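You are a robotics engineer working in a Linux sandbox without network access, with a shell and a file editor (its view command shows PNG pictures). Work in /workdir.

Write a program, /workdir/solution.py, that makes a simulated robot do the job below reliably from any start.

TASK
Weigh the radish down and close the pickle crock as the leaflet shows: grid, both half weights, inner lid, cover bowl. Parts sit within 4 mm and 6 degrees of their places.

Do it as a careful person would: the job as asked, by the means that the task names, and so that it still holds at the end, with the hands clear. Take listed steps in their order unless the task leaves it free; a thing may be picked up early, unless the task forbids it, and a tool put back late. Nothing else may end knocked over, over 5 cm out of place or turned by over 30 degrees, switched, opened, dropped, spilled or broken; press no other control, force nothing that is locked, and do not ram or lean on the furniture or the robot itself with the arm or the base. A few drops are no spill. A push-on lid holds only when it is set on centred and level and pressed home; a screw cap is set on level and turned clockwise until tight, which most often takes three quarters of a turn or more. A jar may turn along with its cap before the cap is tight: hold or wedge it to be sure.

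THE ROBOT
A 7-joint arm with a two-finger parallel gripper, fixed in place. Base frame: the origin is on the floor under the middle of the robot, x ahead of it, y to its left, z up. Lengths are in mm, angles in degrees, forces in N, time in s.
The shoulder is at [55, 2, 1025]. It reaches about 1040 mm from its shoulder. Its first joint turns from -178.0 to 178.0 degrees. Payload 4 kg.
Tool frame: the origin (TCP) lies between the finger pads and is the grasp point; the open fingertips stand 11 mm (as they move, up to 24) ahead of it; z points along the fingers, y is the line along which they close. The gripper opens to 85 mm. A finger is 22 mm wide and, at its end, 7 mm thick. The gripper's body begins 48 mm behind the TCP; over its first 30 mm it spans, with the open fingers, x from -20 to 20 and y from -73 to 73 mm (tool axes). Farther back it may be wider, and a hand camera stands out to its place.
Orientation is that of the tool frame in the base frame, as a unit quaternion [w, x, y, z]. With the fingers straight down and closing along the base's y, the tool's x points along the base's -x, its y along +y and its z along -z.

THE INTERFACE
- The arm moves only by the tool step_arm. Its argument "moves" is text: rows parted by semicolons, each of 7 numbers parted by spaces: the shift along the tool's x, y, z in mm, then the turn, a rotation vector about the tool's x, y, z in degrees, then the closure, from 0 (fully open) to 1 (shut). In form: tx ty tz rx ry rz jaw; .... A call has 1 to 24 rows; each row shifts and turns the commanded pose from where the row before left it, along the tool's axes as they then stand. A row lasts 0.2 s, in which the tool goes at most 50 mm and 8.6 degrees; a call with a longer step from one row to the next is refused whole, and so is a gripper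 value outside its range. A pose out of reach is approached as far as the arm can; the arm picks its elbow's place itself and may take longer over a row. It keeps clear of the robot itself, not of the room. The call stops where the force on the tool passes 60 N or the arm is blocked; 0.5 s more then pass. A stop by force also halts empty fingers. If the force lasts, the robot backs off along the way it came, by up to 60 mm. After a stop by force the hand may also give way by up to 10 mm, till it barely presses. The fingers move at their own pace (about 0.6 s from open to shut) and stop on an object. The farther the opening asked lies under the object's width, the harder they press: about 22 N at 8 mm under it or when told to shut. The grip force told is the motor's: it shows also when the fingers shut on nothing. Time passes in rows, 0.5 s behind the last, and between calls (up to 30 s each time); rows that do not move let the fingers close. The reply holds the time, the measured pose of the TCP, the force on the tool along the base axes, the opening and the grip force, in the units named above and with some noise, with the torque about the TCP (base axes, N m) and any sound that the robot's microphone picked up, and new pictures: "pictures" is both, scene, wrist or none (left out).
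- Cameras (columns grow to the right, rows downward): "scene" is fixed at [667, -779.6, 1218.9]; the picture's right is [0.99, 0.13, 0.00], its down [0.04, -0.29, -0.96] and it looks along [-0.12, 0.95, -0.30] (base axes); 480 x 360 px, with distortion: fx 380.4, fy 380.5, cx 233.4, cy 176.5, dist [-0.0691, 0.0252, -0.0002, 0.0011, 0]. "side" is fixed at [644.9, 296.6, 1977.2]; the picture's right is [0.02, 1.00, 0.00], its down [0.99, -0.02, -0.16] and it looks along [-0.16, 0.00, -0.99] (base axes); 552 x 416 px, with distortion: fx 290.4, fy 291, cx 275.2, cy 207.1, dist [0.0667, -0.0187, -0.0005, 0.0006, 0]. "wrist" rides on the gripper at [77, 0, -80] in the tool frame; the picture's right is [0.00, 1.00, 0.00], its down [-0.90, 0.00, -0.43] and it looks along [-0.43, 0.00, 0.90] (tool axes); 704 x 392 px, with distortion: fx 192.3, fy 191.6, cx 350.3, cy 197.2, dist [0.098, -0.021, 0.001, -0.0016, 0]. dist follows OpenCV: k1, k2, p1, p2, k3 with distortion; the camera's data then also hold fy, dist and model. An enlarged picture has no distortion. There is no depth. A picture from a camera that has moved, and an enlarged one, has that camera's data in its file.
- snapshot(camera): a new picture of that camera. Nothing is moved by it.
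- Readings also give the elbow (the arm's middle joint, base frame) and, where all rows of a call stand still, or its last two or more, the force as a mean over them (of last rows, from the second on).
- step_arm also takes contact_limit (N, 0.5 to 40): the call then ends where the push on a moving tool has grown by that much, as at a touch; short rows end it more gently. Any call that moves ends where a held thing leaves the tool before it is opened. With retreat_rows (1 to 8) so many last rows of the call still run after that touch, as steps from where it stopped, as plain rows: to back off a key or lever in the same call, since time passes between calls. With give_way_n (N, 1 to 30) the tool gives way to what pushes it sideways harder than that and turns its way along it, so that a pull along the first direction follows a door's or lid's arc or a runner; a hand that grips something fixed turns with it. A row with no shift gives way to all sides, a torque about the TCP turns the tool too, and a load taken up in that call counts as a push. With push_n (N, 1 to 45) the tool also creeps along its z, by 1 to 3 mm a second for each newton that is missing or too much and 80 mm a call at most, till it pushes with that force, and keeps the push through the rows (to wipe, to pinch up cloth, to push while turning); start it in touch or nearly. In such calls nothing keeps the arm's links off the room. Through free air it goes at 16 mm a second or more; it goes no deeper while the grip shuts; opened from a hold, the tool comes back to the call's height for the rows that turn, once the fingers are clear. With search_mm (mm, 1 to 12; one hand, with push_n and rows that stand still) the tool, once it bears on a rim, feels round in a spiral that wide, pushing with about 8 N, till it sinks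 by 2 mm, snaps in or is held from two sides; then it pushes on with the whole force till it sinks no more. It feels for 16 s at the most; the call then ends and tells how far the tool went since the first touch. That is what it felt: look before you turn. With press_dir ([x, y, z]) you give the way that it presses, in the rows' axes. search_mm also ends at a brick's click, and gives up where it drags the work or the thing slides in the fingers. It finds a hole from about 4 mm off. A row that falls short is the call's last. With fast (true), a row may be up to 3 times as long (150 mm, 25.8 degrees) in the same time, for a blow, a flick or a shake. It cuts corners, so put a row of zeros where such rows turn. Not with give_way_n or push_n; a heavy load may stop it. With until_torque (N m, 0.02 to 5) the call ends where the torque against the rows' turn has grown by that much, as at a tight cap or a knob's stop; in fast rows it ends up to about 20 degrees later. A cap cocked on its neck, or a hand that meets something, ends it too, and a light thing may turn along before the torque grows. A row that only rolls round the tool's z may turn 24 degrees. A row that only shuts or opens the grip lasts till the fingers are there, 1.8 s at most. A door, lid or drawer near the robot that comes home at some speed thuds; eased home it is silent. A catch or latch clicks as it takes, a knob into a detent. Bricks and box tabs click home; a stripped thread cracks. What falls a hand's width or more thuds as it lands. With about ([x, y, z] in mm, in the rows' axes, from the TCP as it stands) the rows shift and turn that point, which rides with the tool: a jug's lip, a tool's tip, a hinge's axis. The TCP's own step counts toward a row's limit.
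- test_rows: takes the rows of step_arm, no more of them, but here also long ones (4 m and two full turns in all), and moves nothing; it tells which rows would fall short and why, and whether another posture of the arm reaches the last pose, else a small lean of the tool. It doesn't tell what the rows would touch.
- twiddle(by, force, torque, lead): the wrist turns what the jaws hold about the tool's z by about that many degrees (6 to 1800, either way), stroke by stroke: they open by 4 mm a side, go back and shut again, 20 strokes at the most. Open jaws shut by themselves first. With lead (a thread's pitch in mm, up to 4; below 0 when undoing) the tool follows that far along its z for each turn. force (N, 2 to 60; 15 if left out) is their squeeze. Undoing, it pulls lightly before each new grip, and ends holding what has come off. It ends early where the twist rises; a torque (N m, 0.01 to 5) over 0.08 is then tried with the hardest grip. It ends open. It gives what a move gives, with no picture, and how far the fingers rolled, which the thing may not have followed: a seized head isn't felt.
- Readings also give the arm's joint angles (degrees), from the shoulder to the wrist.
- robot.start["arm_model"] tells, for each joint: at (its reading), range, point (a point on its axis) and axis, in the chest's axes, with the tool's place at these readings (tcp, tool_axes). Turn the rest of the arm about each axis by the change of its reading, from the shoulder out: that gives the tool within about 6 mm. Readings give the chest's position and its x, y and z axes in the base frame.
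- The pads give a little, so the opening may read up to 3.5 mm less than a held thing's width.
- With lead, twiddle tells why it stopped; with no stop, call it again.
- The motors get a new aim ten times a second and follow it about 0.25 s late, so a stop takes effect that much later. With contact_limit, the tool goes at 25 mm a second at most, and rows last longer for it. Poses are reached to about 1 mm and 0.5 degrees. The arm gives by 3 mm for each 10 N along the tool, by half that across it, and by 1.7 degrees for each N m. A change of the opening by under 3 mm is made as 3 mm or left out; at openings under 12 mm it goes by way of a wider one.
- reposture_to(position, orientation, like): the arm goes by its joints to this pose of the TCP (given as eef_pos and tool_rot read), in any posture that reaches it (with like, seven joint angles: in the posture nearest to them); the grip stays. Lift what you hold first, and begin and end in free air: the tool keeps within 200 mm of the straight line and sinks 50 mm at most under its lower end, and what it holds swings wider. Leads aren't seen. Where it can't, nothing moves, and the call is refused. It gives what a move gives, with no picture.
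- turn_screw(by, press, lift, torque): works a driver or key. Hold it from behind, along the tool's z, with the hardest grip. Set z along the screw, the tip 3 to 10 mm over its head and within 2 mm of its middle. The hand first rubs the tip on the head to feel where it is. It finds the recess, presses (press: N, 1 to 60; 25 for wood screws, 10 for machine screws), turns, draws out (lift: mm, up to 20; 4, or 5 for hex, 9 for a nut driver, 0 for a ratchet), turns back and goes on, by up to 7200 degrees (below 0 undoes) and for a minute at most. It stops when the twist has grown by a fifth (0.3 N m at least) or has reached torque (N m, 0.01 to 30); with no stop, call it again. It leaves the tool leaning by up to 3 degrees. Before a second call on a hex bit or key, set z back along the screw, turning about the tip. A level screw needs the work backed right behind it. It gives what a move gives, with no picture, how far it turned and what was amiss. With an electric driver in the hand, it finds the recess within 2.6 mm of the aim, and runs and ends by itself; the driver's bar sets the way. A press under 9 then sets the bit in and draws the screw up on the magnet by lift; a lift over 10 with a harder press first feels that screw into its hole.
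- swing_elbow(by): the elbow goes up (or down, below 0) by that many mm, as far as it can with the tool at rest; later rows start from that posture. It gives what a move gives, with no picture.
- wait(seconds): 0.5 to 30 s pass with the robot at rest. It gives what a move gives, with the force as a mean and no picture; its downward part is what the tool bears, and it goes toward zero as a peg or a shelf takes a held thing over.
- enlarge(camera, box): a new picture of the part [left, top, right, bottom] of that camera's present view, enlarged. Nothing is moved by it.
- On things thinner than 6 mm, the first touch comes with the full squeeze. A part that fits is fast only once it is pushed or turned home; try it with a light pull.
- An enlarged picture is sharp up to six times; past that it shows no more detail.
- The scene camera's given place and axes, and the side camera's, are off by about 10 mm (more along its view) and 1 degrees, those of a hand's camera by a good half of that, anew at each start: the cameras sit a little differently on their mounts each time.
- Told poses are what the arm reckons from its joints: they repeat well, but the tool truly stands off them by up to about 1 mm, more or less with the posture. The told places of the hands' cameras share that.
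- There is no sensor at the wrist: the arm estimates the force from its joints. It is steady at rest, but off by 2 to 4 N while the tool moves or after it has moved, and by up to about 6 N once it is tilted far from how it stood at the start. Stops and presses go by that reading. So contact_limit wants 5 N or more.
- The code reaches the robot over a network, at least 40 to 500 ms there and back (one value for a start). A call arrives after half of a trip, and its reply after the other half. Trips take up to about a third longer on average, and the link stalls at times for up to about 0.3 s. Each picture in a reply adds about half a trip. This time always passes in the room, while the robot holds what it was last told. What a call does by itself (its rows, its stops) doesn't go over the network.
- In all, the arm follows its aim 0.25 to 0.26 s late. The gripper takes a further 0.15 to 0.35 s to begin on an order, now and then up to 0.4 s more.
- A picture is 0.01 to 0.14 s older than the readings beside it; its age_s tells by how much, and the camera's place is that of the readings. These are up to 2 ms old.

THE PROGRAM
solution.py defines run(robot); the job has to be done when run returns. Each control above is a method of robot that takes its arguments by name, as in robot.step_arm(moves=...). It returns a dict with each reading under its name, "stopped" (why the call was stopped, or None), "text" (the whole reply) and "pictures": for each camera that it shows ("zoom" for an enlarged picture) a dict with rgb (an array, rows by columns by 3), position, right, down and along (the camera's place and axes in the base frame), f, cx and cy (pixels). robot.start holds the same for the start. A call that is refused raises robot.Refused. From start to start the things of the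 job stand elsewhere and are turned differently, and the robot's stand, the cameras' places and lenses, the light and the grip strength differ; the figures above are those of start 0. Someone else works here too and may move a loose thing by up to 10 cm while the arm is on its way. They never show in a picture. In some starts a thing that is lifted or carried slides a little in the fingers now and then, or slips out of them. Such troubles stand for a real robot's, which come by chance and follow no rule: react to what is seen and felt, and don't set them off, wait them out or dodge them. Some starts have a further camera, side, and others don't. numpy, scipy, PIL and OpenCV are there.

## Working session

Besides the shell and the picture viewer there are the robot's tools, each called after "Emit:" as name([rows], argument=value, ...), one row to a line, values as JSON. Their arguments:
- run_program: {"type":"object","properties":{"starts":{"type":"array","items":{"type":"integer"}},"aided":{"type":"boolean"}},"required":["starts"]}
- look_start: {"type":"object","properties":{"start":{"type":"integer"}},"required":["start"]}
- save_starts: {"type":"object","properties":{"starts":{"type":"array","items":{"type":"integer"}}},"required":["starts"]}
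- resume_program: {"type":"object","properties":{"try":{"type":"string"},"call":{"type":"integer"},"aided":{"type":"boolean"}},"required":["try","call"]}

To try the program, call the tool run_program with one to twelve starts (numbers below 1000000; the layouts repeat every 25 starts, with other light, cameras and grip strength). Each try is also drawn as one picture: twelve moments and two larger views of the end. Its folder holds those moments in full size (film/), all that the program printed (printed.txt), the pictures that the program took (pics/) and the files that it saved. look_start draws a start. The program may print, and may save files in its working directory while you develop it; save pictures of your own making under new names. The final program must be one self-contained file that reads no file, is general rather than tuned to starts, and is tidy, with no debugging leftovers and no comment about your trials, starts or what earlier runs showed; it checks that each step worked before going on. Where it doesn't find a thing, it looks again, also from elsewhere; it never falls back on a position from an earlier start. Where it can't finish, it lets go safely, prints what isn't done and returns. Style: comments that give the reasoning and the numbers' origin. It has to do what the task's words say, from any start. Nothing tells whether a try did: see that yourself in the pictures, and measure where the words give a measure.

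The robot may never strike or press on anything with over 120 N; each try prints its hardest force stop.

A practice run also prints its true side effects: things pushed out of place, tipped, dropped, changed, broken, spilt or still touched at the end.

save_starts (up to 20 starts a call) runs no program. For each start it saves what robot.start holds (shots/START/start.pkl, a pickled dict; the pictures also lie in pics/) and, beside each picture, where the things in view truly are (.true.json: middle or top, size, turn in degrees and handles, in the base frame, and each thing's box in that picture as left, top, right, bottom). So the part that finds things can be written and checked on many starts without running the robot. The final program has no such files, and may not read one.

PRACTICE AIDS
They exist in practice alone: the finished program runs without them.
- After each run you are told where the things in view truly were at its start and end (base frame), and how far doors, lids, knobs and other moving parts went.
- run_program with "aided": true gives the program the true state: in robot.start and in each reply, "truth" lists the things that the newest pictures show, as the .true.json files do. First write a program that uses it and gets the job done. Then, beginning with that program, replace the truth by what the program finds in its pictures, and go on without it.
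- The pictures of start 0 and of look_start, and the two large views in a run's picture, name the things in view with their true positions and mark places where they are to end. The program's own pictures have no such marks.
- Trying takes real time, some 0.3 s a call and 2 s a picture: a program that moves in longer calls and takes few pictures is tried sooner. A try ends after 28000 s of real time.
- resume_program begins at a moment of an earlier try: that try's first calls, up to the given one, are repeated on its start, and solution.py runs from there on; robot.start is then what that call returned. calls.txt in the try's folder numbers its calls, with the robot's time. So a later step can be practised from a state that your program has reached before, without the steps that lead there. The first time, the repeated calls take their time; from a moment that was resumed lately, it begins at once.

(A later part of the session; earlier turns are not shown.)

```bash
        return inside[0][1] if inside else None

    def is_seated(self, shape, place):
        """Within the task's 4 mm and 6 degrees, less what the camera may be off."""
        seat = self.seat_near(shape, place)
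        turned = abs(wrap(yaw_of(place) - yaw_of(seat))) * bool(shape.period)
        return gap(place, seat) < 3 and abs(place[2, 3] - seat[2, 3]) < 4 and max(tilt_of(place), turned) < 5

    def put(self, shape):
        """Get one part into its place, from wherever it is after each try."""
        place = None
        for _ in range(7):
            try:
                if place is None:
                    place = self.eyes.find(shape, self.stack())
                self.insert(shape, *self.take(shape, place))
            except Trouble as trouble:
                print(f"Trouble with the {shape.name}: {trouble}.")
            self.clear_hand()
            place = self.look_in_crock(shape)
            if place is not None and self.is_seated(shape, place):
                self.placed.append((shape, inv(self.crock) @ place))
                return
        raise Trouble(f"the {shape.name} could not be seated")


def run(robot):
    job, parts = Job(robot), [GRID, WEIGHT, WEIGHT, LID, BOWL]
    try:
        job.prepare()
        for shape in parts:
            job.put(shape)
        print("The radish is weighed down and the crock is closed.")
    except Trouble as trouble:
        job.clear_hand()
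        missing = ", ".join(shape.name for shape in parts[len(job.placed):])
        print(f"Not done, as {trouble}. Not in place: {missing}.")
E
cat > dev/hook.py <<'E'


# ===== development logging (not part of the final program)
import pickle as _pk, time as _tm
_LOG=[]; _T0=_tm.process_time()
def _say(*a):
    open('dev.txt','a').write(' '.join(str(x) for x in a)+'\n')
np.set_printoptions(suppress=True,linewidth=200,legacy='1.25')
def _p(m): return f"{m[:3,3].round(1)} yaw {yaw_of(m):.1f} tilt {tilt_of(m):.1f}"
_fit=View.fit
def _fit2(self,shape,place,ranges,others=(),pivot=None):
    t=_tm.process_time(); P,s=_fit(self,shape,place,ranges,others,pivot); n=len(_LOG)
    pv=place if pivot is None else pivot; d=inv(pv)@P@inv(place)@pv
    e=self.shown_edges(shape,P,others)
    _say(f'  fit{n}',shape.name,_p(P),'share %.2f'%s,len(e),'moved',d[:3,3].round(1),turn_of(d).round(1),'%.1fs'%(_tm.process_time()-t))
    im=(255*(self.rgb[...,::-1]/255.)**.7).astype(np.uint8).copy()
    if len(e):
        for q in self.outline(e,P)[0]: cv2.circle(im,tuple(int(v) for v in np.round(q*16)),10,(0,255,0),-1,cv2.LINE_AA,4)
    cv2.putText(im,f'{n} {shape.name} {s:.2f}',(4,16),0,.55,(0,255,255),1); cv2.imwrite(f'fit{n:03d}.jpg',im)
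    _LOG.append(dict(rgb=self.rgb.astype(np.uint8),focal=self.focal,centre=self.centre,lens=self.lens,tool=self.tool,eye=self.eye,opening=self.opening_,shape=shape.name,place=place,ranges=ranges,others=[(a.name,b) for a,b in others],pivot=pivot,result=P,share=s))
    return P,s
View.fit=_fit2
_vi=View.__init__
def _vi2(self,picture,tool,mount,opening): _vi(self,picture,tool,mount,opening); self.opening_=opening
View.__init__=_vi2
_send=Arm.send
def _send2(self,poses,**o):
    s=_send(self,poses,**o); r=self.reading
    _say('   t',r['t'],len(poses),'to',poses[-1][:3,3].round(1),'got',r['eef_pos'],'F',r['ft_force'],'w',r['grip_width'],'J',np.round(r['joint angles']).astype(int),o.get('contact_limit',''),s or '')
    return s
Arm.send=_send2
def _wrap(owner,name,show):
    f=getattr(owner,name) if owner else globals()[name]
    def g(*a,**k):
        r=f(*a,**k); _say(name,show(a,r)); return r
    setattr(owner,name,g) if owner else globals().__setitem__(name,g)
_wrap(None,'likeness',lambda a,r:'%s %.2f'%(a[1].name,r))
_wrap(None,'table_bearing',lambda a,r:r)
_wrap(Arm,'reposture',lambda a,r:r)
_wrap(Eyes,'inspect',lambda a,r:(a[1].name,a[2][:3,3].round(),None if r is None else _p(r)))
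_wrap(Job,'plan',lambda a,r:(a[1].name,'grip yaw %.0f pitch %.0f'%(Arm.split(r[0])[0],Arm.split(r[0])[1][1]),'seat',_p(r[1])))
_wrap(Job,'is_seated',lambda a,r:(a[1].name,_p(inv(a[0].crock)@a[2]),r))
_print=print
def print(*a): _say('PRINT',*a); _print(*a)
_run=run
def run(robot):
    try: _run(robot)
    finally: _pk.dump(_LOG,open('fits.pkl','wb')); _say('cpu',_tm.process_time()-_T0)
E
cat > build.sh <<'E'
#!/bin/bash
cd /workdir; cat src/*.py > solution.py; [ "$1" = dev ] && cat dev/hook.py >> solution.py; python3 -c "import solution"
E
chmod +x build.sh; ./build.sh dev
cat > dev/p1.py <<'E'
import sys,pickle,glob,time,collections; sys.path.insert(0,'/workdir')
exec(''.join(open(f).read() for f in sorted(glob.glob('/workdir/src/*.py'))))
SH={'bamboo grid':GRID,'half weight':WEIGHT,'inner lid':LID,'cover bowl':BOWL}
def tpose(t):
    m=upright([*t['centre'][:2],740],t['yaw'])
    return m@pose((0,-27.5,0)) if t['name']=='half weight' else m
class R: pass
def job(s):
    r=R(); r.start=pickle.load(open(f'shots/{s%25}/start.pkl','rb')); j=Job(r); j.eyes.table=740
    _,truth=pickle.load(open(sorted(glob.glob(f'runs/0[01]*_start{1000+s%25}/log.pkl'))[0],'rb'))
    j.crock=tpose(truth['pickle crock']); return j,truth
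def plan(j,sh,P,side=None):
    j.placed=[(GRID,upright(118*UP))]+([(WEIGHT,upright(123*UP,side))] if side is not None else [])
    try:
        g,seat=j.plan(sh,P); y,l=Arm.split(g); return y,l[1],j.room(P@g,hand_points(sh.width+20)),j.arm.roll(P@g),j.arm.roll(seat@g)
    except Trouble: return None
if __name__=='__main__':
  t0=time.time()
  for s in range(25):
    j,truth=job(s); out=f'{s:2d}'
    for t in sorted(truth.values(),key=lambda t:t['name']):
        if t['name'] in SH:
            sh=SH[t['name']]
            for side in ((0,180) if sh is WEIGHT else (None,)):
                r=plan(j,sh,tpose(t),side); out+=' |'+sh.name[0]+(' NONE' if r is None else '%4.0f%3.0f r%2.0f'%(r[0],r[1],min(99,r[2])))
    print(out)
  print(time.time()-t0)
E
python3 dev/p1.py
```

```text
 0 |g   0  0 r77 |c 180 20 r99 |h 100  0 r18 |h  90  0 r17 |h -90  0 r99 |h  90  0 r99 |i 150  0 r66
 1 |g 180  0 r99 |c -30  0 r99 |h -90  0 r93 |h  90  0 r99 |h -90  0 r99 |h  90  0 r99 |i  -0-10 r28
 2 |g 180  0 r56 |c -90  0 r99 |h -90  0 r99 |h  90  0 r99 |h -90  0 r99 |h  90  0 r99 |i-150  0 r16
 3 |g   0  0 r99 |c -90  0 r53 |h-100 -5 r15 |h-110 -5 r16 |h -90  0 r99 |h  90  0 r99 |i -60  0 r21
 4 |g 180  0 r47 |c-120  0 r99 |h -90  0 r99 |h  90  0 r99 |h -90  0 r99 |h  90  0 r99 |i -90  0 r99
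 5 |g 180  0 r63 |c  90  0 r99 |h-110-20 r24 |h-110-20 r24 |h -90  0 r99 |h  90  0 r99 |i-150 -5 r24
 6 |g   0  0 r56 |c-120 15 r99 |h-100  0 r99 |h  90  0 r99 |h -90  0 r99 |h -90  0 r99 |i  30  0 r58
 7 |g 180  5 r13 |c 150  0 r99 |h -90-10 r20 |h-110-10 r17 |h -90  0 r99 |h  80  0 r99 |i 150  0 r63
 8 |g NONE |c  30  0 r99 |h -90  0 r99 |h -90  0 r99 |h -90  0 r99 |h  90  0 r99 |i -90  0 r53
 9 |g   0  0 r99 |c -60  0 r85 |h -90  0 r99 |h -80  0 r99 |h -90  0 r99 |h  90  0 r99 |i   0  0 r96
10 |g   0  0 r14 |c-120  0 r99 |h-110 -5 r99 |h  90  0 r99 |h -90-10 r99 |h  90 10 r99 |i  30  0 r99
11 |g   0  0 r59 |c-120  0 r99 |h-100  0 r15 |h  80  0 r13 |h -90  0 r99 |h  90  0 r99 |i  60  0 r70
12 |g NONE |c  30  0 r73 |h -90  0 r99 |h -80  0 r99 |h 100  0 r99 |h  90  0 r99 |i -30  0 r99
13 |g 180  0 r67 |c  60  0 r99 |h -90  0 r83 |h  90  0 r99 |h -90  0 r99 |h  90  0 r99 |i-120  0 r44
14 |g NONE |c -60  0 r99 |h -90  0 r59 |h  90  0 r59 |h -90  0 r99 |h  90  0 r99 |i -30  0 r99
15 |g   0  0 r27 |c 120  0 r99 |h -90  0 r99 |h  90  0 r99 |h -90  0 r99 |h  90  0 r99 |i   0  0 r44
16 |g 180  0 r37 |c 150  0 r99 |h -90  0 r99 |h  90  0 r99 |h -90 10 r99 |h NONE |i   0  0 r52
17 |g 180  0 r82 |c -90  0 r99 |h -90  0 r43 |h  90  0 r59 |h -90  0 r99 |h  90  0 r99 |i  60  0 r55
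18 |g 180  0 r45 |c  90  0 r99 |h -90  0 r32 |h  90  0 r23 |h -90  0 r99 |h  90  0 r99 |i  30  0 r66
19 |g 180  0 r94 |c-120 10 r99 |h -80  0 r22 |h  90  0 r14 |h -90  0 r99 |h  90  0 r99 |i 180  0 r99
20 |g 180  0 r11 |c 120 15 r99 |h 100 -5 r 8 |h  90 -5 r11 |h -90  0 r99 |h -80  0 r99 |i  90  0 r55
21 |g  -0-10 r18 |c -90  0 r99 |h -90  0 r99 |h  90  0 r99 |h -90  0 r99 |h  90  0 r99 |i -30  0 r77
22 |g 180  0 r81 |c-120  0 r99 |h -90  0 r40 |h-100  0 r38 |h -90 10 r99 |h  90-10 r99 |i  60  0 r54
23 |g   0  0 r15 |c  30  0 r99 |h -90  0 r99 |h  90  0 r99 |h -90  0 r99 |h 100  0 r99 |i  60  0 r79
24 |g 180  0 r36 |c 180  5 r99 |h -90  0 r99 |h  90  0 r99 |h -90  0 r99 |h  90  0 r99 |i  60  5 r22
10.4299476146698
```

```bash
cd /workdir && ls && wc -l src/*.py && cat src/a_geom.py src/b_shapes.py
```

```text
build.sh
dev
mont.py
old
ov.py
pics
runs
shots
solution.py
src
start0
tmp
   96 src/a_geom.py
  175 src/b_shapes.py
  178 src/c_view.py
   80 src/d_find.py
  120 src/e_arm.py
  395 src/f_job.py
 1044 total
import itertools
from dataclasses import dataclass
from functools import cached_property, lru_cache

import cv2
import numpy as np
from scipy.optimize import least_squares
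from scipy.spatial.transform import Rotation

# ---------------------------------------------------------------------------
# Poses: 4 x 4 matrices, mm and degrees
# ---------------------------------------------------------------------------

UP = np.array([0.0, 0.0, 1.0])
inv = np.linalg.inv
norm = np.linalg.norm


def pose(shift=(0, 0, 0), turn=(0, 0, 0)):
    """A pose from a shift and a rotation vector."""
    m = np.eye(4)
    m[:3, :3] = cv2.Rodrigues(np.radians(np.array(turn, float)))[0]
    m[:3, 3] = shift
    return m


def upright(place, yaw=0.0):
    return pose(place, (0, 0, yaw))


def fingers_down(place, yaw, pitch=0.0):
    """A tool pose with its x towards yaw; a pitch swings the fingers that way too."""
    return upright(place, yaw) @ pose(turn=(180, 0, 0)) @ pose(turn=(0, pitch, 0))


def apply(m, points):
    """Points carried by a pose, or by each of a stack of poses."""
    shift = m[:3, 3] if m.ndim == 2 else m[:, None, :3, 3]
    return np.asarray(points, float) @ m[..., :3, :3].swapaxes(-1, -2) + shift


def turn_of(m):
    return Rotation.from_matrix(m[:3, :3]).as_rotvec(degrees=True)


def bearing(vector):
    return np.degrees(np.arctan2(vector[1], vector[0]))


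def heading(yaw):
    return np.array([np.cos(np.radians(yaw)), np.sin(np.radians(yaw)), 0.0])


def wrap(angle, period=360.0):
    return (angle + period / 2) % period - period / 2


def yaw_of(m):
    return bearing(m[:3, 0])


def tilt_of(m):
    """The angle between a pose's z and the vertical, whether z points up or down."""
    return np.degrees(np.arccos(min(1.0, abs(m[2, 2]))))


def shifted(m, shift):
    """The pose moved along the base's axes."""
    return pose(shift) @ m


def at_height(m, z):
    return shifted(m, (z - m[2, 3]) * UP)


def gap(a, b):
    """The level distance between two poses."""
    return norm(a[:2, 3] - b[:2, 3])


def unit(vectors):
    return vectors / (norm(vectors, axis=-1, keepdims=True) + 1e-12)


def between(value, low, high):
    return (value > low) & (value < high)


def lattice(*ranges):
    return np.array(list(itertools.product(*ranges)), float)


class Trouble(Exception):
    """A step did not work out; the message says what was seen or felt."""


# ---------------------------------------------------------------------------
# Shapes. Sizes are measured on enlarged pictures of the parts and of the hand.
# A part's frame stands on its underside, on the crock's axis once it is seated.
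# ---------------------------------------------------------------------------

def arc(radius, z, count, first=0.0, last=360.0, centre=(0, 0), slopes=None):
    """Points on a level circle, as rows of place, tangent and two face normals.

    Without slopes the circle is a crease. With them (the elevations of the normals below
    and above it) it lies on a smooth surface and shows only where it is the outline.
    """
    a = np.radians(first + (last - first) * (np.arange(count) + 0.5) / count)
    out = np.c_[np.cos(a), np.sin(a), 0 * a]
    faces = [np.cos(s) * out + np.sin(s) * UP for s in np.radians(slopes or [])]
    return np.hstack([radius * out + [*centre, z], np.cross(UP, out),
                      *(faces or [np.zeros((count, 6))])])


def line(start, end, count):
    """Points on a straight crease, in the same form."""
    start, end = np.array(start, float), np.array(end, float)
    s = (np.arange(count)[:, None] + 0.5) / count
    tangent = np.tile((end - start) / norm(end - start), (count, 1))
    return np.hstack([start + s * (end - start), tangent, np.zeros((count, 6))])


def turned_outline(profile, count):
    """The circles that can be the outline of a smooth body with this (radius, z) profile."""
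    rise = np.diff(np.array(profile, float), axis=0)
    slopes = list(np.degrees(np.arctan2(-rise[:, 0], rise[:, 1])))
    return [arc(r, z, count, slopes=pair)
            for (r, z), pair in zip(profile[1:], zip(slopes, slopes[1:]))]


def radius_of(p, y=0.0):
    return np.hypot(p[..., 0], p[..., 1] - y)


@dataclass(eq=False)
class Shape:
    """What the camera and the hand need to know of a thing."""

    name: str
    curves: list            # its edges
    solid: object           # (points, margin) -> which of them lie in the grown body
    material: str = ""      # a key of View.tones
    radius: float = 0       # of its outline from above ...
    level: float = 0        # ... which lies at this height ...
    flat: float = -np.inf   # ... and is cut off straight below this y
    period: int = 0         # it looks the same after this turn; 0 if it is round
    seat: float = 0         # its underside's height over the table when it is in place
    handle: tuple = (0, 0, 0)       # where the fingertips go: 3 mm over the handle's foot
    width: float = 0                # of the handle
    grip_yaws: tuple = tuple(range(0, 360, 30))     # of the tool's x, in its own frame

    def __post_init__(self):
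        self.edges = np.vstack(self.curves)


RIM_RADIUS, RIM_Z = 92.0, 154.0                 # the moat's outer rim
NECK_BORE, NECK_RADIUS, NECK_Z = 53.0, 58.0, 168.0
BAR_HALF, WEIGHT_FLAT, WEIGHT_RADIUS, KNOB_Y = 4.0, 5.0, 50.0, 25.0
BOWL_PROFILE = [(66.8, 0), (66.8, 44), (64.5, 52.5), (57, 62), (42, 70), (22, 74)]


def crock_solid(p, margin):
    r, z = radius_of(p), p[..., 2]
    outside = np.interp(z, [0, 40, 85, 122, 130, RIM_Z], [60, 79, 88, 70, 77, RIM_RADIUS]) + margin
    moat = between(r, NECK_RADIUS + margin, np.interp(z, [132, RIM_Z], [74, 88]) - margin) & (z > 132)
    top = np.where(r < NECK_RADIUS + margin, NECK_Z, RIM_Z)
    return between(r, NECK_BORE - margin, outside) & between(z, 0, top + margin) & ~moat


def grid_solid(p, margin):
    return (np.abs(p) < np.array([46, BAR_HALF, 28]) + margin).all(-1) & (p[..., 2] > 5)


def weight_solid(p, margin):
    half = (radius_of(p) < WEIGHT_RADIUS + margin) & (p[..., 1] > WEIGHT_FLAT - margin)
    top = np.where(radius_of(p, KNOB_Y) < 10.5 + margin, 32, 13.5)
    return half & between(p[..., 2], -margin, top + margin)


def lid_solid(p, margin):
    top = np.where(radius_of(p) < 11.5 + margin, 30, 10.5)
    return (radius_of(p) < 58 + margin) & between(p[..., 2], 7 - margin, top + margin)


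def bowl_solid(p, margin):
    r, z = zip(*BOWL_PROFILE)
    return (radius_of(p) < np.interp(p[..., 2], z, r) + margin) & between(p[..., 2], -margin, 88 + margin)


def grid_curves():
    """The ring, the bar along x, and the slats across it: 8.5 mm wide, every 12.5 mm."""
    curves = [arc(50.5, 5, 70), arc(45.5, 5, 70)]
    for side in (1, -1):
        curves.append(line((-43, BAR_HALF * side, 26.8), (43, BAR_HALF * side, 26.8), 30))
        for x in side * np.array([4.25, 8.25, 16.75, 20.75, 29.25, 33.25]):
            end = np.sqrt(42 ** 2 - x ** 2) - 3
            curves += [line((x, 7 * half, 4.6), (x, end * half, 4.6), 5) for half in (1, -1)]
    return curves


def weight_curves():
    """The slab's upper and lower edges, which a bevel draws in a little, and the knob's top."""
    curves = [arc(9.2, 32, 24, centre=(0, KNOB_Y))]
    for z, count in ((13.3, 60), (0.4, 30)):
        curves += [arc(49.8, z, count, 8, 172), line((-48, 5.4, z), (48, 5.4, z), count)]
    return curves


CROCK = Shape("crock", [arc(RIM_RADIUS - 0.2, RIM_Z + 0.3, 140), arc(87.6, RIM_Z + 0.3, 60),
                        arc(NECK_RADIUS, NECK_Z - 1.3, 50)],
              crock_solid, "glaze", RIM_RADIUS, RIM_Z)
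GRID = Shape("grid", grid_curves(), grid_solid, "bamboo", 50.5, 5, period=180,
             seat=118, handle=(0, 0, 8), width=8, grip_yaws=(0, 180))
# The fingers only fit into the neck beside a weight's knob if they close roughly along its flat.
WEIGHT = Shape("half weight", weight_curves(), weight_solid, "stone", WEIGHT_RADIUS, 13, WEIGHT_FLAT, 360,
               seat=123, handle=(0, KNOB_Y, 16.5), width=21,
               grip_yaws=tuple(side + off for side in (-90, 90) for off in range(-40, 41, 10)))
LID = Shape("inner lid", [arc(58, 10.3, 110), arc(10, 30, 20), arc(12, 27.8, 20)], lid_solid, "glaze", 58, 10,
            seat=161, handle=(0, 0, 15), width=23.5)
BOWL = Shape("cover bowl", [*turned_outline(BOWL_PROFILE, 110), arc(67, 0.8, 70), arc(19.9, 88, 30),
                            arc(23.7, 87, 30)], bowl_solid, "porcelain", 67, 44,
             seat=132, handle=(0, 0, 74), width=47.5)


def fingertip(opening):
    """How far the tips stand ahead of the TCP: the fingers swing on 57 mm links."""
    return np.sqrt(57.0 ** 2 - (opening / 2 - 5.8) ** 2) - 32.6


def finger_section(opening, z):
    """How far the fingers reach out at that tool z: along the tool's x, and along its y."""
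    tip = fingertip(opening)
    heights = [-75, tip - 57, tip - 45, tip - 33, tip - 8, tip]
    return (np.interp(z, heights, [20, 19, 11, 11, 11, 11]),
            np.interp(z, heights, opening / 2 + np.array([76 - opening / 2, 35, 30, 15, 13, 8])))


def finger_shape(opening):
    """The pads' edges that face the wrist camera, and all of the hand that can hide things."""
    tip, curves = fingertip(opening), []
    root = tip - 37.5
    for side in (1, -1):
        # A pad is 22 by 7 mm; of these 7, the first 1.8 are dark rubber and the rest pale metal.
        inner, metal, outer = side * (opening / 2 + np.array([0.2, 1.8, 7]))
        curves += [line((11, metal, root + 1), (11, metal, tip - 6), 20),
                   line((11, outer, root + 1), (11, outer, tip - 6), 20),
                   line((-11, inner, root + 1), (-11, inner, tip - 6), 20),
                   line((11, metal + side / 2, root), (11, outer - side / 2, root), 10),
                   line((9.5, inner + side, tip - 1.5), (9.5, outer - side, tip - 1.5), 10),
                   line((-5, inner, tip), (5, inner, tip), 8)]

    def solid(p, margin):
        x, y, z = np.abs(p[..., 0]), np.abs(p[..., 1]), p[..., 2]
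        thick, wide = finger_section(opening, z)
        apart = (y > opening / 2 - margin) | (z < -48 + margin)
        return apart & (x < thick + margin) & (y < wide + margin) & (z < tip + margin)

    return Shape("fingers", curves, solid)


def hand_points(opening):
    """Points all over the hand, in the tool frame: the fingers, the body and what is bolted to it."""
    points = [lattice((-x, 0, x), (-y, 0, y), [z]) for z in np.linspace(-90, fingertip(opening), 24)
              for x, y in [finger_section(opening, z)]]
    boxes = [((-38, 38), (-38, 38), (-150, -90)),           # body
             ((38, 100), (-20, 20), (-127, -93)),           # wrist camera and its bracket
             ((-59, -32), (-18, 18), (-131, -90)),          # cable box
             ((-46, 80), (-46, 46), (-175, -150))]          # the arm's last link
    return np.vstack(points + [lattice(*(np.linspace(*span, 5) for span in box)) for box in boxes])
```

```bash
cd /workdir && cat src/c_view.py src/d_find.py
```

```text
# ---------------------------------------------------------------------------
# Pictures, and fitting shapes to the edges in them
# ---------------------------------------------------------------------------

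def sample(image, at):
    """The image's values at pixel positions (an array of shape n x m x 2)."""
    return cv2.remap(image.astype(np.float32), at.astype(np.float32), None, cv2.INTER_LINEAR,
                     borderMode=cv2.BORDER_REPLICATE)


def blurred(image, sigma):
    return cv2.GaussianBlur(image.astype(np.float32), (0, 0), sigma)


def ramp(value, zero, one):
    return np.clip((value - zero) / (one - zero), 0, 1)


def edge_field(image, blur):
    """Edge direction as a doubled angle (two channels), near unit length on clear edges.

    Strength is levelled off so that a faint outline counts as much as a highlight.
    """
    gx, gy = (cv2.Sobel(image, cv2.CV_32F, *d, scale=1 / 8) for d in ((1, 0), (0, 1)))
    field = blurred(np.dstack([(gx * gx - gy * gy).sum(-1), (2 * gx * gy).sum(-1),
                               (gx * gx + gy * gy).sum(-1)]), blur)
    return field[..., :2] / (field[..., 2:] + 4)


class View:
    """One wrist picture, with the poses of the tool and of the camera (eye) that took it."""

    def __init__(self, picture, tool, mount, opening):
        self.rgb = np.asarray(picture["rgb"], np.float32)
        # The square root evens out contrast and grain between light and shade.
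        self.image = blurred(16 * np.sqrt(self.rgb), 0.8)
        self.size = np.array(self.rgb.shape[1::-1])
        self.focal = np.array([picture["f"], picture.get("fy", picture["f"])])
        self.centre = np.array([picture["cx"], picture["cy"]])
        self.lens = picture.get("dist", np.zeros(5))
        self.tool, self.eye = tool, tool @ mount
        self.fingers = finger_shape(opening)

    def pixels(self, points):
        """Where points in the camera's frame appear; those outside the lens's field go far off."""
        z = np.maximum(points[..., 2], 1e-3)
        x, y = points[..., 0] / z, points[..., 1] / z
        k1, k2, p1, p2, _ = self.lens
        r2 = np.minimum(x * x + y * y, 4.5)
        k = 1 + k1 * r2 + k2 * r2 * r2
        bent = np.stack([x * k + 2 * p1 * x * y + p2 * (r2 + 2 * x * x),
                         y * k + 2 * p2 * x * y + p1 * (r2 + 2 * y * y)], -1)
        return np.clip(bent * self.focal + self.centre, -1e4, 1e4)

    def project(self, points):
        return self.pixels(apply(inv(self.eye), points))

    def frames(self, pixels):
        return between(pixels, 3, self.size - 4).all(-1)

    def shown_edges(self, shape, place, others):
        """The shape's edge points that nothing hides: itself, the fingers or the other (shape, place)."""
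        edges = shape.edges
        points = apply(place, edges[:, :3])
        sight = unit(self.eye[:3, 3] - points)
        own = sight @ place[:3, :3]
        smooth = edges[:, 6:].any(1)
        outline = (own * edges[:, 6:9]).sum(1) * (own * edges[:, 9:]).sum(1) <= 0
        shown = self.frames(self.project(points)) & (outline | ~smooth)
        rays = points[:, None] + sight[:, None] * np.arange(2.0, 190, 2.5)[:, None]
        shown &= ~shape.solid(apply(inv(place), rays), -0.8).any(1)
        for body, at in [(self.fingers, self.tool), *others]:
            if shape is not self.fingers:
                shown &= ~body.solid(apply(inv(at), rays), 0.7).any(1)
        return edges[shown]

    def outline(self, edges, place):
        """Pixel positions and unit normals of edge points."""
        at = self.project(apply(place, edges[:, :3]))
        along = unit(self.project(apply(place, edges[:, :3] + 0.1 * edges[:, 3:6])) - at)
        return at, along[..., ::-1] * [1, -1]

    def seek_edges(self, at, normal, reach):
        """Along each normal, the best edge within reach (pixels): its place, and if there is one."""
        s = np.arange(-np.ceil(reach) - 1.5, np.ceil(reach) + 1.6, 0.5)
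        lines = at[:, None] + normal[:, None] * s[:, None]
        along = (normal[:, ::-1] * [1, -1])[:, None]
        profile = np.mean([sample(self.image, lines + k * along) for k in range(-2, 3)], 0)
        slope = norm(profile[:, 2:] - profile[:, :-2], axis=-1)
        before, peak, after, s = slope[:, :-2], slope[:, 1:-1], slope[:, 2:], s[2:-2]
        merit = np.sqrt(peak) * np.exp(-(s / reach) ** 2) * ((peak >= before) & (peak > after) & (peak > 2))
        best = np.arange(len(at)), merit.argmax(1)
        bend = np.minimum((before - 2 * peak + after)[best], -1e-6)
        offset = s[best[1]] + np.clip(0.25 * (before - after)[best] / bend, -0.5, 0.5)
        return at + normal * offset[:, None], merit[best] > 0

    def fit(self, shape, place, ranges, others=(), pivot=None):
        """Move a shape till its edges fall on the picture's.

        ranges: how far it may shift along and turn about the pivot's axes (its own, unless
        given), either way. Returns its place and the share of its edges that was found.
        """
        pivot = place if pivot is None else pivot
        body, ranges = inv(pivot) @ place, np.array(ranges, float)
        free = np.diag(ranges)[ranges > 0]

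        def placing(x):
            move = x @ free
            return pivot @ pose(move[:3], move[3:]) @ body

        edges = self.shown_edges(shape, place, others)
        if len(edges) < 20:
            return place, 0.0
        scale = self.focal[0] / np.median(apply(inv(self.eye) @ place, edges[:, :3])[:, 2])   # pixels per mm
        # First guesses, spaced so that no edge lies much over 1 mm from where one of them puts it.
        at, normal = self.outline(edges, place)
        sweeps = [np.abs(((self.outline(edges, placing(x))[0] - at) * normal).sum(1)).max() / scale
                  for x in np.eye(len(free))]
        guesses = lattice(*(np.arange(-n, n + 1) / (n + 0.5) for n in (np.array(sweeps) / 2).astype(int)))
        at, n = self.outline(edges, np.array([placing(x) for x in guesses]))
        doubled = np.dstack([n[..., 0] ** 2 - n[..., 1] ** 2, 2 * n[..., 0] * n[..., 1]])
        field = sample(edge_field(self.image, max(1.0, 0.6 * scale)), at)
        scores = ((field * doubled).sum(-1) * self.frames(at)).sum(-1)
        fits = [self.refine(shape, placing, x, others, scale) for x in guesses[np.argsort(-scores)[:4]]]
        return max(fits, key=lambda result: result[1])

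    def refine(self, shape, placing, x, others, scale):
        """Least squares on the edges found near the shape's, in ever narrower bands."""
        for reach in (2.0, 1.2, 0.7, 0.6):
            edges = self.shown_edges(shape, placing(x), others)
            if len(edges) < 20:
                return placing(x), 0.0
            at, normal = self.outline(edges, placing(x))
            window = max(reach * scale, 1.5)
            found, good = self.seek_edges(at, normal, window)

            def misses(x):
                return ((self.project(apply(placing(x), edges[:, :3])) - found) * normal).sum(1)[good] / window

            def residuals(x):
                # A miss of over a third of the band is most likely another edge, so it counts little.
                m = misses(x)
                return np.r_[np.sign(m) * np.sqrt(np.log1p((3 * m) ** 2)), 2 * x]

            x = least_squares(residuals, x, max_nfev=8, ftol=1e-4).x
        return placing(x), (np.abs(misses(x)) < 0.6).sum() / len(edges)

    @cached_property
    def tones(self):
        """Per pixel, how much it looks like each material, from 0 to 1.

        Colours are logarithms of ratios, taken against the wood nearby, so that neither the
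        lamp's strength nor a colour cast matters. Wood is the yellowest large surface. Stone
        and porcelain lie 0.33 under it in green to blue and 0.24 in red to green, the floor
        0.25 in green to blue; in green, the brown glaze is 0.75 darker, porcelain 0.55 lighter.
        """
        red, green, blue = np.log(blurred(self.rgb, 1.0) + 4).transpose(2, 0, 1)
        lit = green > np.percentile(green, 35)
        bare = lit & (np.abs(green - blue - np.percentile((green - blue)[lit], 88) + 0.03) < 0.08)

        def against_wood(channel):
            total, count = (blurred(cv2.resize(m.astype(np.float32), None, fx=1 / 8, fy=1 / 8,
                                               interpolation=cv2.INTER_AREA), 4) for m in (channel * bare, bare))
            wood = (total + 1e-3 * np.median(channel[bare])) / (count + 1e-3)
            return channel - cv2.resize(wood, channel.shape[::-1])

        warm, yellow, light = (against_wood(c) for c in (red - green, green - blue, green))
        grey = ramp(yellow, -0.1, -0.2) * ramp(warm, -0.05, -0.12)
        # Bamboo has the wood's colour; the grid tells by being stripy all over, not just along an edge.
        stripes = np.sqrt(blurred((green - blurred(green, 2.5)) ** 2, 2.5))
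        stripy = ramp(stripes, 0.02, 0.045) * ramp(yellow, -0.16, -0.08) * ramp(blurred(light, 3), -0.9, -0.65)
        return {"wood": ramp(yellow, -0.17, -0.09) * ramp(warm, 0.22, 0.14) * ramp(light, -0.8, -0.55),
                "bamboo": ramp(blurred(stripy, 6), 0.65, 0.85),
                "stone": grey * ramp(light, 0.4, 0.25) * ramp(light, -0.8, -0.55),
                "porcelain": grey * ramp(light, -0.1, 0.15),
                "glaze": ramp(light, -0.2, -0.45) * ramp(warm, -0.22, -0.12)}


# ---------------------------------------------------------------------------
# Spotting things on the wooden table
# ---------------------------------------------------------------------------

CELL = 3.0          # mm per cell of a plan: about a pixel's size at survey height


class Plan:
    """A picture laid out flat, as if all in it stood at one height."""

    def __init__(self, view, z):
        steps = CELL * np.arange(-190, 191)
        x, y = np.meshgrid(view.eye[0, 3] + steps, view.eye[1, 3] + steps)
        self.places = np.dstack([x, y, np.full_like(x, z)])
        self.pixels = view.project(self.places)
        self.shown = view.frames(self.pixels)

    def lay(self, image):
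        return sample(image, self.pixels)


@lru_cache(maxsize=None)
def stencils(shape, yaw):
    """Filters for a thing's edges (two), for its inside and for the band of table round it."""
    count = int(shape.radius / CELL) + 10
    x, y = CELL * np.mgrid[-count:count + 1, -count:count + 1][::-1]
    outside = np.maximum(np.hypot(x, y) - shape.radius, shape.flat - np.dstack([x, y]) @ heading(yaw + 90)[:2])
    edges = shape.edges[np.abs(shape.edges[:, 2] - shape.level) < 5]
    points, along = (apply(upright((0, 0, 0), yaw), edges[:, k:k + 3]) for k in (0, 3))
    near = np.exp(-((x[..., None] - points[:, 0]) ** 2 + (y[..., None] - points[:, 1]) ** 2) / 5)
    near /= near.sum()
    inside, band = outside < -5, between(outside, 8, 26)
    return (near @ (along[:, 1] ** 2 - along[:, 0] ** 2), near @ (-2 * along[:, 0] * along[:, 1]),
            inside / inside.sum(), band / band.sum())


def spot(view, shape, table):
    """The best few (score, place) for a thing standing on a table of that height.

    A good one has the thing's edges and material and has wood round it, which the drawings
    on the leaflet have not. Things in full view score 0.5 to 1, most other places under 0.3.
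    """
    plan = Plan(view, table + shape.level)
    field = edge_field(plan.lay(view.image), 1.0)
    layers = [m * plan.shown for m in (field[..., 0], field[..., 1], plan.lay(view.tones[shape.material]),
                                       plan.lay(view.tones["wood"]))]
    yaws = range(0, shape.period or 1, 15)
    power = 0.3 if shape is GRID else 1         # from afar the grid's fine edges run together
    scores = []
    for yaw in yaws:
        a, b, inside, band = (cv2.filter2D(m, -1, k) for m, k in zip(layers, stencils(shape, yaw)))
        scores.append(ramp(a + b, 0, 1) ** power * inside * ramp(band, 0.1, 0.7))
    best, found = np.max(scores, axis=0), []
    for _ in range(3):
        cell = np.unravel_index(best.argmax(), best.shape)
        yaw = yaws[np.argmax([s[cell] for s in scores])]
        found.append((best[cell], upright([*plan.places[cell][:2], table], yaw)))
        best[norm(plan.places - plan.places[cell], axis=-1) < 45] = 0
    return found


def likeness(view, shape, place):
    """How much the picture shows of the thing's material where the thing should be, from 0 to 1."""
    points = lattice(range(-60, 61, 4), range(-60, 61, 4), [shape.level])
    points = points[(radius_of(points) < 0.75 * shape.radius) & (points[:, 1] > shape.flat + 8)]
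    return sample(view.tones[shape.material], view.project(apply(place, points))[None]).mean()


def table_bearing(views, table):
    """The direction of the longest straight border of the wood: the table's long edge."""
    points = []
    for view in views:
        plan = Plan(view, table)
        wood = blurred(plan.lay(view.tones["wood"]), 1.0)
        points.append(plan.places[between(wood, 0.3, 0.7) & plan.shown])
    points, angles = np.vstack(points), np.arange(0, 180, 0.5)
    votes = [np.unique(points @ heading(a + 90) // (2 * CELL), return_counts=True)[1].max() for a in angles]
    return angles[np.argmax(votes)]
```

```bash
cd /workdir && cat src/e_arm.py dev/hook.py dev/p1.py build.sh
```

```text
# ---------------------------------------------------------------------------
# The arm
# ---------------------------------------------------------------------------

class Arm:
    """Turns poses in the base frame into rows, and knows what the arm can reach."""

    def __init__(self, robot):
        self.robot = robot
        self.reading = robot.start
        self.aim = self.tool                    # the commanded pose, which rows start from
        self.asked_opening = 85.0
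        model = robot.start["arm_model"]
        joints = np.array(model["point"], float)
        self.shoulder = np.array(robot.start["chest position"]) + [*joints[0, :2], joints[1, 2]]
        self.upper_arm = norm(joints[3] - joints[1])
        self.forearm = norm(joints[5] - joints[3])
        self.hand = norm(np.array(model["tcp"]) - joints[5])

    @property
    def tool(self):
        w, x, y, z = self.reading["tool_rot"]
        return pose(self.reading["eef_pos"], Rotation.from_quat([x, y, z, w]).as_rotvec(degrees=True))

    @property
    def opening(self):
        return self.reading["grip_width"]

    def wrist(self, tool):
        return tool[:3, 3] - self.hand * tool[:3, 2]

    def azimuth(self, place):
        return bearing(place - self.shoulder)

    @staticmethod
    def split(tool):
        """A tool pose as a yaw with the fingers straight down, then a lean about its own axes."""
        axis = unit(np.cross(-UP, tool[:3, 2])) * tilt_of(tool)
        down = pose(turn=-axis) @ tool
        return yaw_of(down), axis @ down[:3, :3]

    def roll(self, tool):
        """About what the last joint reads in this pose: 0 with the camera outermost."""
        return wrap(self.split(tool)[0] - self.azimuth(self.wrist(tool)))

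    def reaches(self, tool):
        """Whether the pose lies well inside the joints' ranges, with the elbow up."""
        span = self.wrist(tool) - self.shoulder
        d, a, b = norm(span), self.upper_arm, self.forearm
        # 15 mm short of full stretch the elbow is still bent by 23 degrees, and the lower bound
        # keeps it 15 off its other stop. The last joint ends at 178; a swivelled elbow takes 15.
        if not 325 < d < a + b - 15 or abs(self.roll(tool)) > 162:
            return False
        along = span / d
        foot = (a * a - b * b + d * d) / (2 * d)
        elbow = foot * along + np.sqrt(a * a - foot * foot) * unit(UP - along * along[2])
        bend = np.degrees(np.arccos(np.clip((span - elbow) @ tool[:3, 2] / b, -1, 1)))
        return bend < 111                       # the sixth joint ends at 117 degrees

    def path(self, start, goal, step=45.0):
        """Poses along the straight line to the goal, eased in and out. A held thing stays level."""
        (yaw, lean), (_, end_lean) = self.split(start), self.split(goal)
        # Turn the way that keeps the last joint between its stops, even if it is the longer one.
        swing = wrap(self.azimuth(self.wrist(goal)) - self.azimuth(self.wrist(start)))
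        turn = self.roll(goal) - self.roll(start) + swing
        shift = goal[:3, 3] - start[:3, 3]
        size = max(norm(shift) / step, (abs(turn) + norm(end_lean - lean)) / 8.2)       # 8.6 degrees a row
        speeds = np.r_[0.3, 0.7, np.ones(int(size) - 1), 0.7, 0.3] if size > 2 else np.ones(int(size) + 1)
        return [fingers_down(start[:3, 3] + s * shift, yaw + s * turn) @ pose(turn=lean + s * (end_lean - lean))
                for s in np.cumsum(speeds) / speeds.sum()]

    def send(self, poses, **options):
        """One call through these poses. Returns why the arm did not get there, or None."""
        closure = 1 - self.asked_opening / 85
        steps = [inv(a) @ b for a, b in zip([self.aim, *poses], poses)]
        rows = [" ".join(f"{v:.3f}" for v in (*s[:3, 3], *turn_of(s), closure)) for s in steps]
        self.reading = self.robot.step_arm(moves=";".join(rows), **options)
        miss = inv(poses[-1]) @ self.tool
        if self.reading["stopped"] or norm(miss[:3, 3]) > 5 or norm(turn_of(miss)) > 2.5:
            self.aim = self.tool
            return self.reading["stopped"] or "the arm fell short"
        # Each move lands about 0.4 mm off, anew each time, so only a part of a miss is lasting.
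        self.aim = poses[-1] @ pose(0.3 * miss[:3, 3], 0.3 * turn_of(miss))
        return None

    def move(self, *goals, step=45.0, **options):
        """Go through the goals in turn. Returns why the arm stopped on the way, or None."""
        poses = [p for a, b in zip([self.aim, *goals], goals) for p in self.path(a, b, step)]
        for batch in np.array_split(poses, (len(poses) + 23) // 24):
            stopped = self.send(batch, **options)
            if stopped:
                return stopped
        return None

    def reposture(self, goal):
        """Go to a pose in free air by the joints, ending with the elbow up."""
        x, y, z, w = Rotation.from_matrix(goal[:3, :3]).as_quat().tolist()
        like = np.array([self.azimuth(self.wrist(goal)), 10, 0, 95, 0, 70, self.roll(goal)])
        try:
            self.reading = self.robot.reposture_to(position=goal[:3, 3].tolist(), orientation=[w, x, y, z],
                                                   like=like.tolist())
        except self.robot.Refused as refusal:
            return str(refusal)
        self.aim = self.tool
        return self.reading["stopped"]

    def travel(self, goal):
        """Go through free air; if the rows run a joint into its stop, finish by the joints."""
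        stopped = self.move(goal)
        if stopped and not self.reading["stopped"]:
            stopped = self.reposture(goal)
        if stopped:
            raise Trouble(f"stopped on the way ({stopped})")

    def set_opening(self, width):
        """Open or shut the fingers; a row that does only this lasts till they are there."""
        self.asked_opening = width
        self.send([self.aim] * 2)




# ===== development logging (not part of the final program)
import pickle as _pk, time as _tm
_LOG=[]; _T0=_tm.process_time()
def _say(*a):
    open('dev.txt','a').write(' '.join(str(x) for x in a)+'\n')
np.set_printoptions(suppress=True,linewidth=200,legacy='1.25')
def _p(m): return f"{m[:3,3].round(1)} yaw {yaw_of(m):.1f} tilt {tilt_of(m):.1f}"
_fit=View.fit
def _fit2(self,shape,place,ranges,others=(),pivot=None):
    t=_tm.process_time(); P,s=_fit(self,shape,place,ranges,others,pivot); n=len(_LOG)
    pv=place if pivot is None else pivot; d=inv(pv)@P@inv(place)@pv
    e=self.shown_edges(shape,P,others)
    _say(f'  fit{n}',shape.name,_p(P),'share %.2f'%s,len(e),'moved',d[:3,3].round(1),turn_of(d).round(1),'%.1fs'%(_tm.process_time()-t))
    im=(255*(self.rgb[...,::-1]/255.)**.7).astype(np.uint8).copy()
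    if len(e):
        for q in self.outline(e,P)[0]: cv2.circle(im,tuple(int(v) for v in np.round(q*16)),10,(0,255,0),-1,cv2.LINE_AA,4)
    cv2.putText(im,f'{n} {shape.name} {s:.2f}',(4,16),0,.55,(0,255,255),1); cv2.imwrite(f'fit{n:03d}.jpg',im)
    _LOG.append(dict(rgb=self.rgb.astype(np.uint8),focal=self.focal,centre=self.centre,lens=self.lens,tool=self.tool,eye=self.eye,opening=self.opening_,shape=shape.name,place=place,ranges=ranges,others=[(a.name,b) for a,b in others],pivot=pivot,result=P,share=s))
    return P,s
View.fit=_fit2
_vi=View.__init__
def _vi2(self,picture,tool,mount,opening): _vi(self,picture,tool,mount,opening); self.opening_=opening
View.__init__=_vi2
_send=Arm.send
def _send2(self,poses,**o):
    s=_send(self,poses,**o); r=self.reading
    _say('   t',r['t'],len(poses),'to',poses[-1][:3,3].round(1),'got',r['eef_pos'],'F',r['ft_force'],'w',r['grip_width'],'J',np.round(r['joint angles']).astype(int),o.get('contact_limit',''),s or '')
    return s
Arm.send=_send2
def _wrap(owner,name,show):
    f=getattr(owner,name) if owner else globals()[name]
    def g(*a,**k):
        r=f(*a,**k); _say(name,show(a,r)); return r
    setattr(owner,name,g) if owner else globals().__setitem__(name,g)
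_wrap(None,'likeness',lambda a,r:'%s %.2f'%(a[1].name,r))
_wrap(None,'table_bearing',lambda a,r:r)
_wrap(Arm,'reposture',lambda a,r:r)
_wrap(Eyes,'inspect',lambda a,r:(a[1].name,a[2][:3,3].round(),None if r is None else _p(r)))
_wrap(Job,'plan',lambda a,r:(a[1].name,'grip yaw %.0f pitch %.0f'%(Arm.split(r[0])[0],Arm.split(r[0])[1][1]),'seat',_p(r[1])))
_wrap(Job,'is_seated',lambda a,r:(a[1].name,_p(inv(a[0].crock)@a[2]),r))
_print=print
def print(*a): _say('PRINT',*a); _print(*a)
_run=run
def run(robot):
    try: _run(robot)
    finally: _pk.dump(_LOG,open('fits.pkl','wb')); _say('cpu',_tm.process_time()-_T0)
import sys,pickle,glob,time,collections; sys.path.insert(0,'/workdir')
exec(''.join(open(f).read() for f in sorted(glob.glob('/workdir/src/*.py'))))
SH={'bamboo grid':GRID,'half weight':WEIGHT,'inner lid':LID,'cover bowl':BOWL}
def tpose(t):
    m=upright([*t['centre'][:2],740],t['yaw'])
    return m@pose((0,-27.5,0)) if t['name']=='half weight' else m
class R: pass
def job(s):
    r=R(); r.start=pickle.load(open(f'shots/{s%25}/start.pkl','rb')); j=Job(r); j.eyes.table=740
    _,truth=pickle.load(open(sorted(glob.glob(f'runs/0[01]*_start{1000+s%25}/log.pkl'))[0],'rb'))
    j.crock=tpose(truth['pickle crock']); return j,truth
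def plan(j,sh,P,side=None):
    j.placed=[(GRID,upright(118*UP))]+([(WEIGHT,upright(123*UP,side))] if side is not None else [])
    try:
        g,seat=j.plan(sh,P); y,l=Arm.split(g); return y,l[1],j.room(P@g,hand_points(sh.width+20)),j.arm.roll(P@g),j.arm.roll(seat@g)
    except Trouble: return None
if __name__=='__main__':
  t0=time.time()
  for s in range(25):
    j,truth=job(s); out=f'{s:2d}'
    for t in sorted(truth.values(),key=lambda t:t['name']):
        if t['name'] in SH:
            sh=SH[t['name']]
            for side in ((0,180) if sh is WEIGHT else (None,)):
                r=plan(j,sh,tpose(t),side); out+=' |'+sh.name[0]+(' NONE' if r is None else '%4.0f%3.0f r%2.0f'%(r[0],r[1],min(99,r[2])))
    print(out)
  print(time.time()-t0)
#!/bin/bash
cd /workdir; cat src/*.py > solution.py; [ "$1" = dev ] && cat dev/hook.py >> solution.py; python3 -c "import solution"
```

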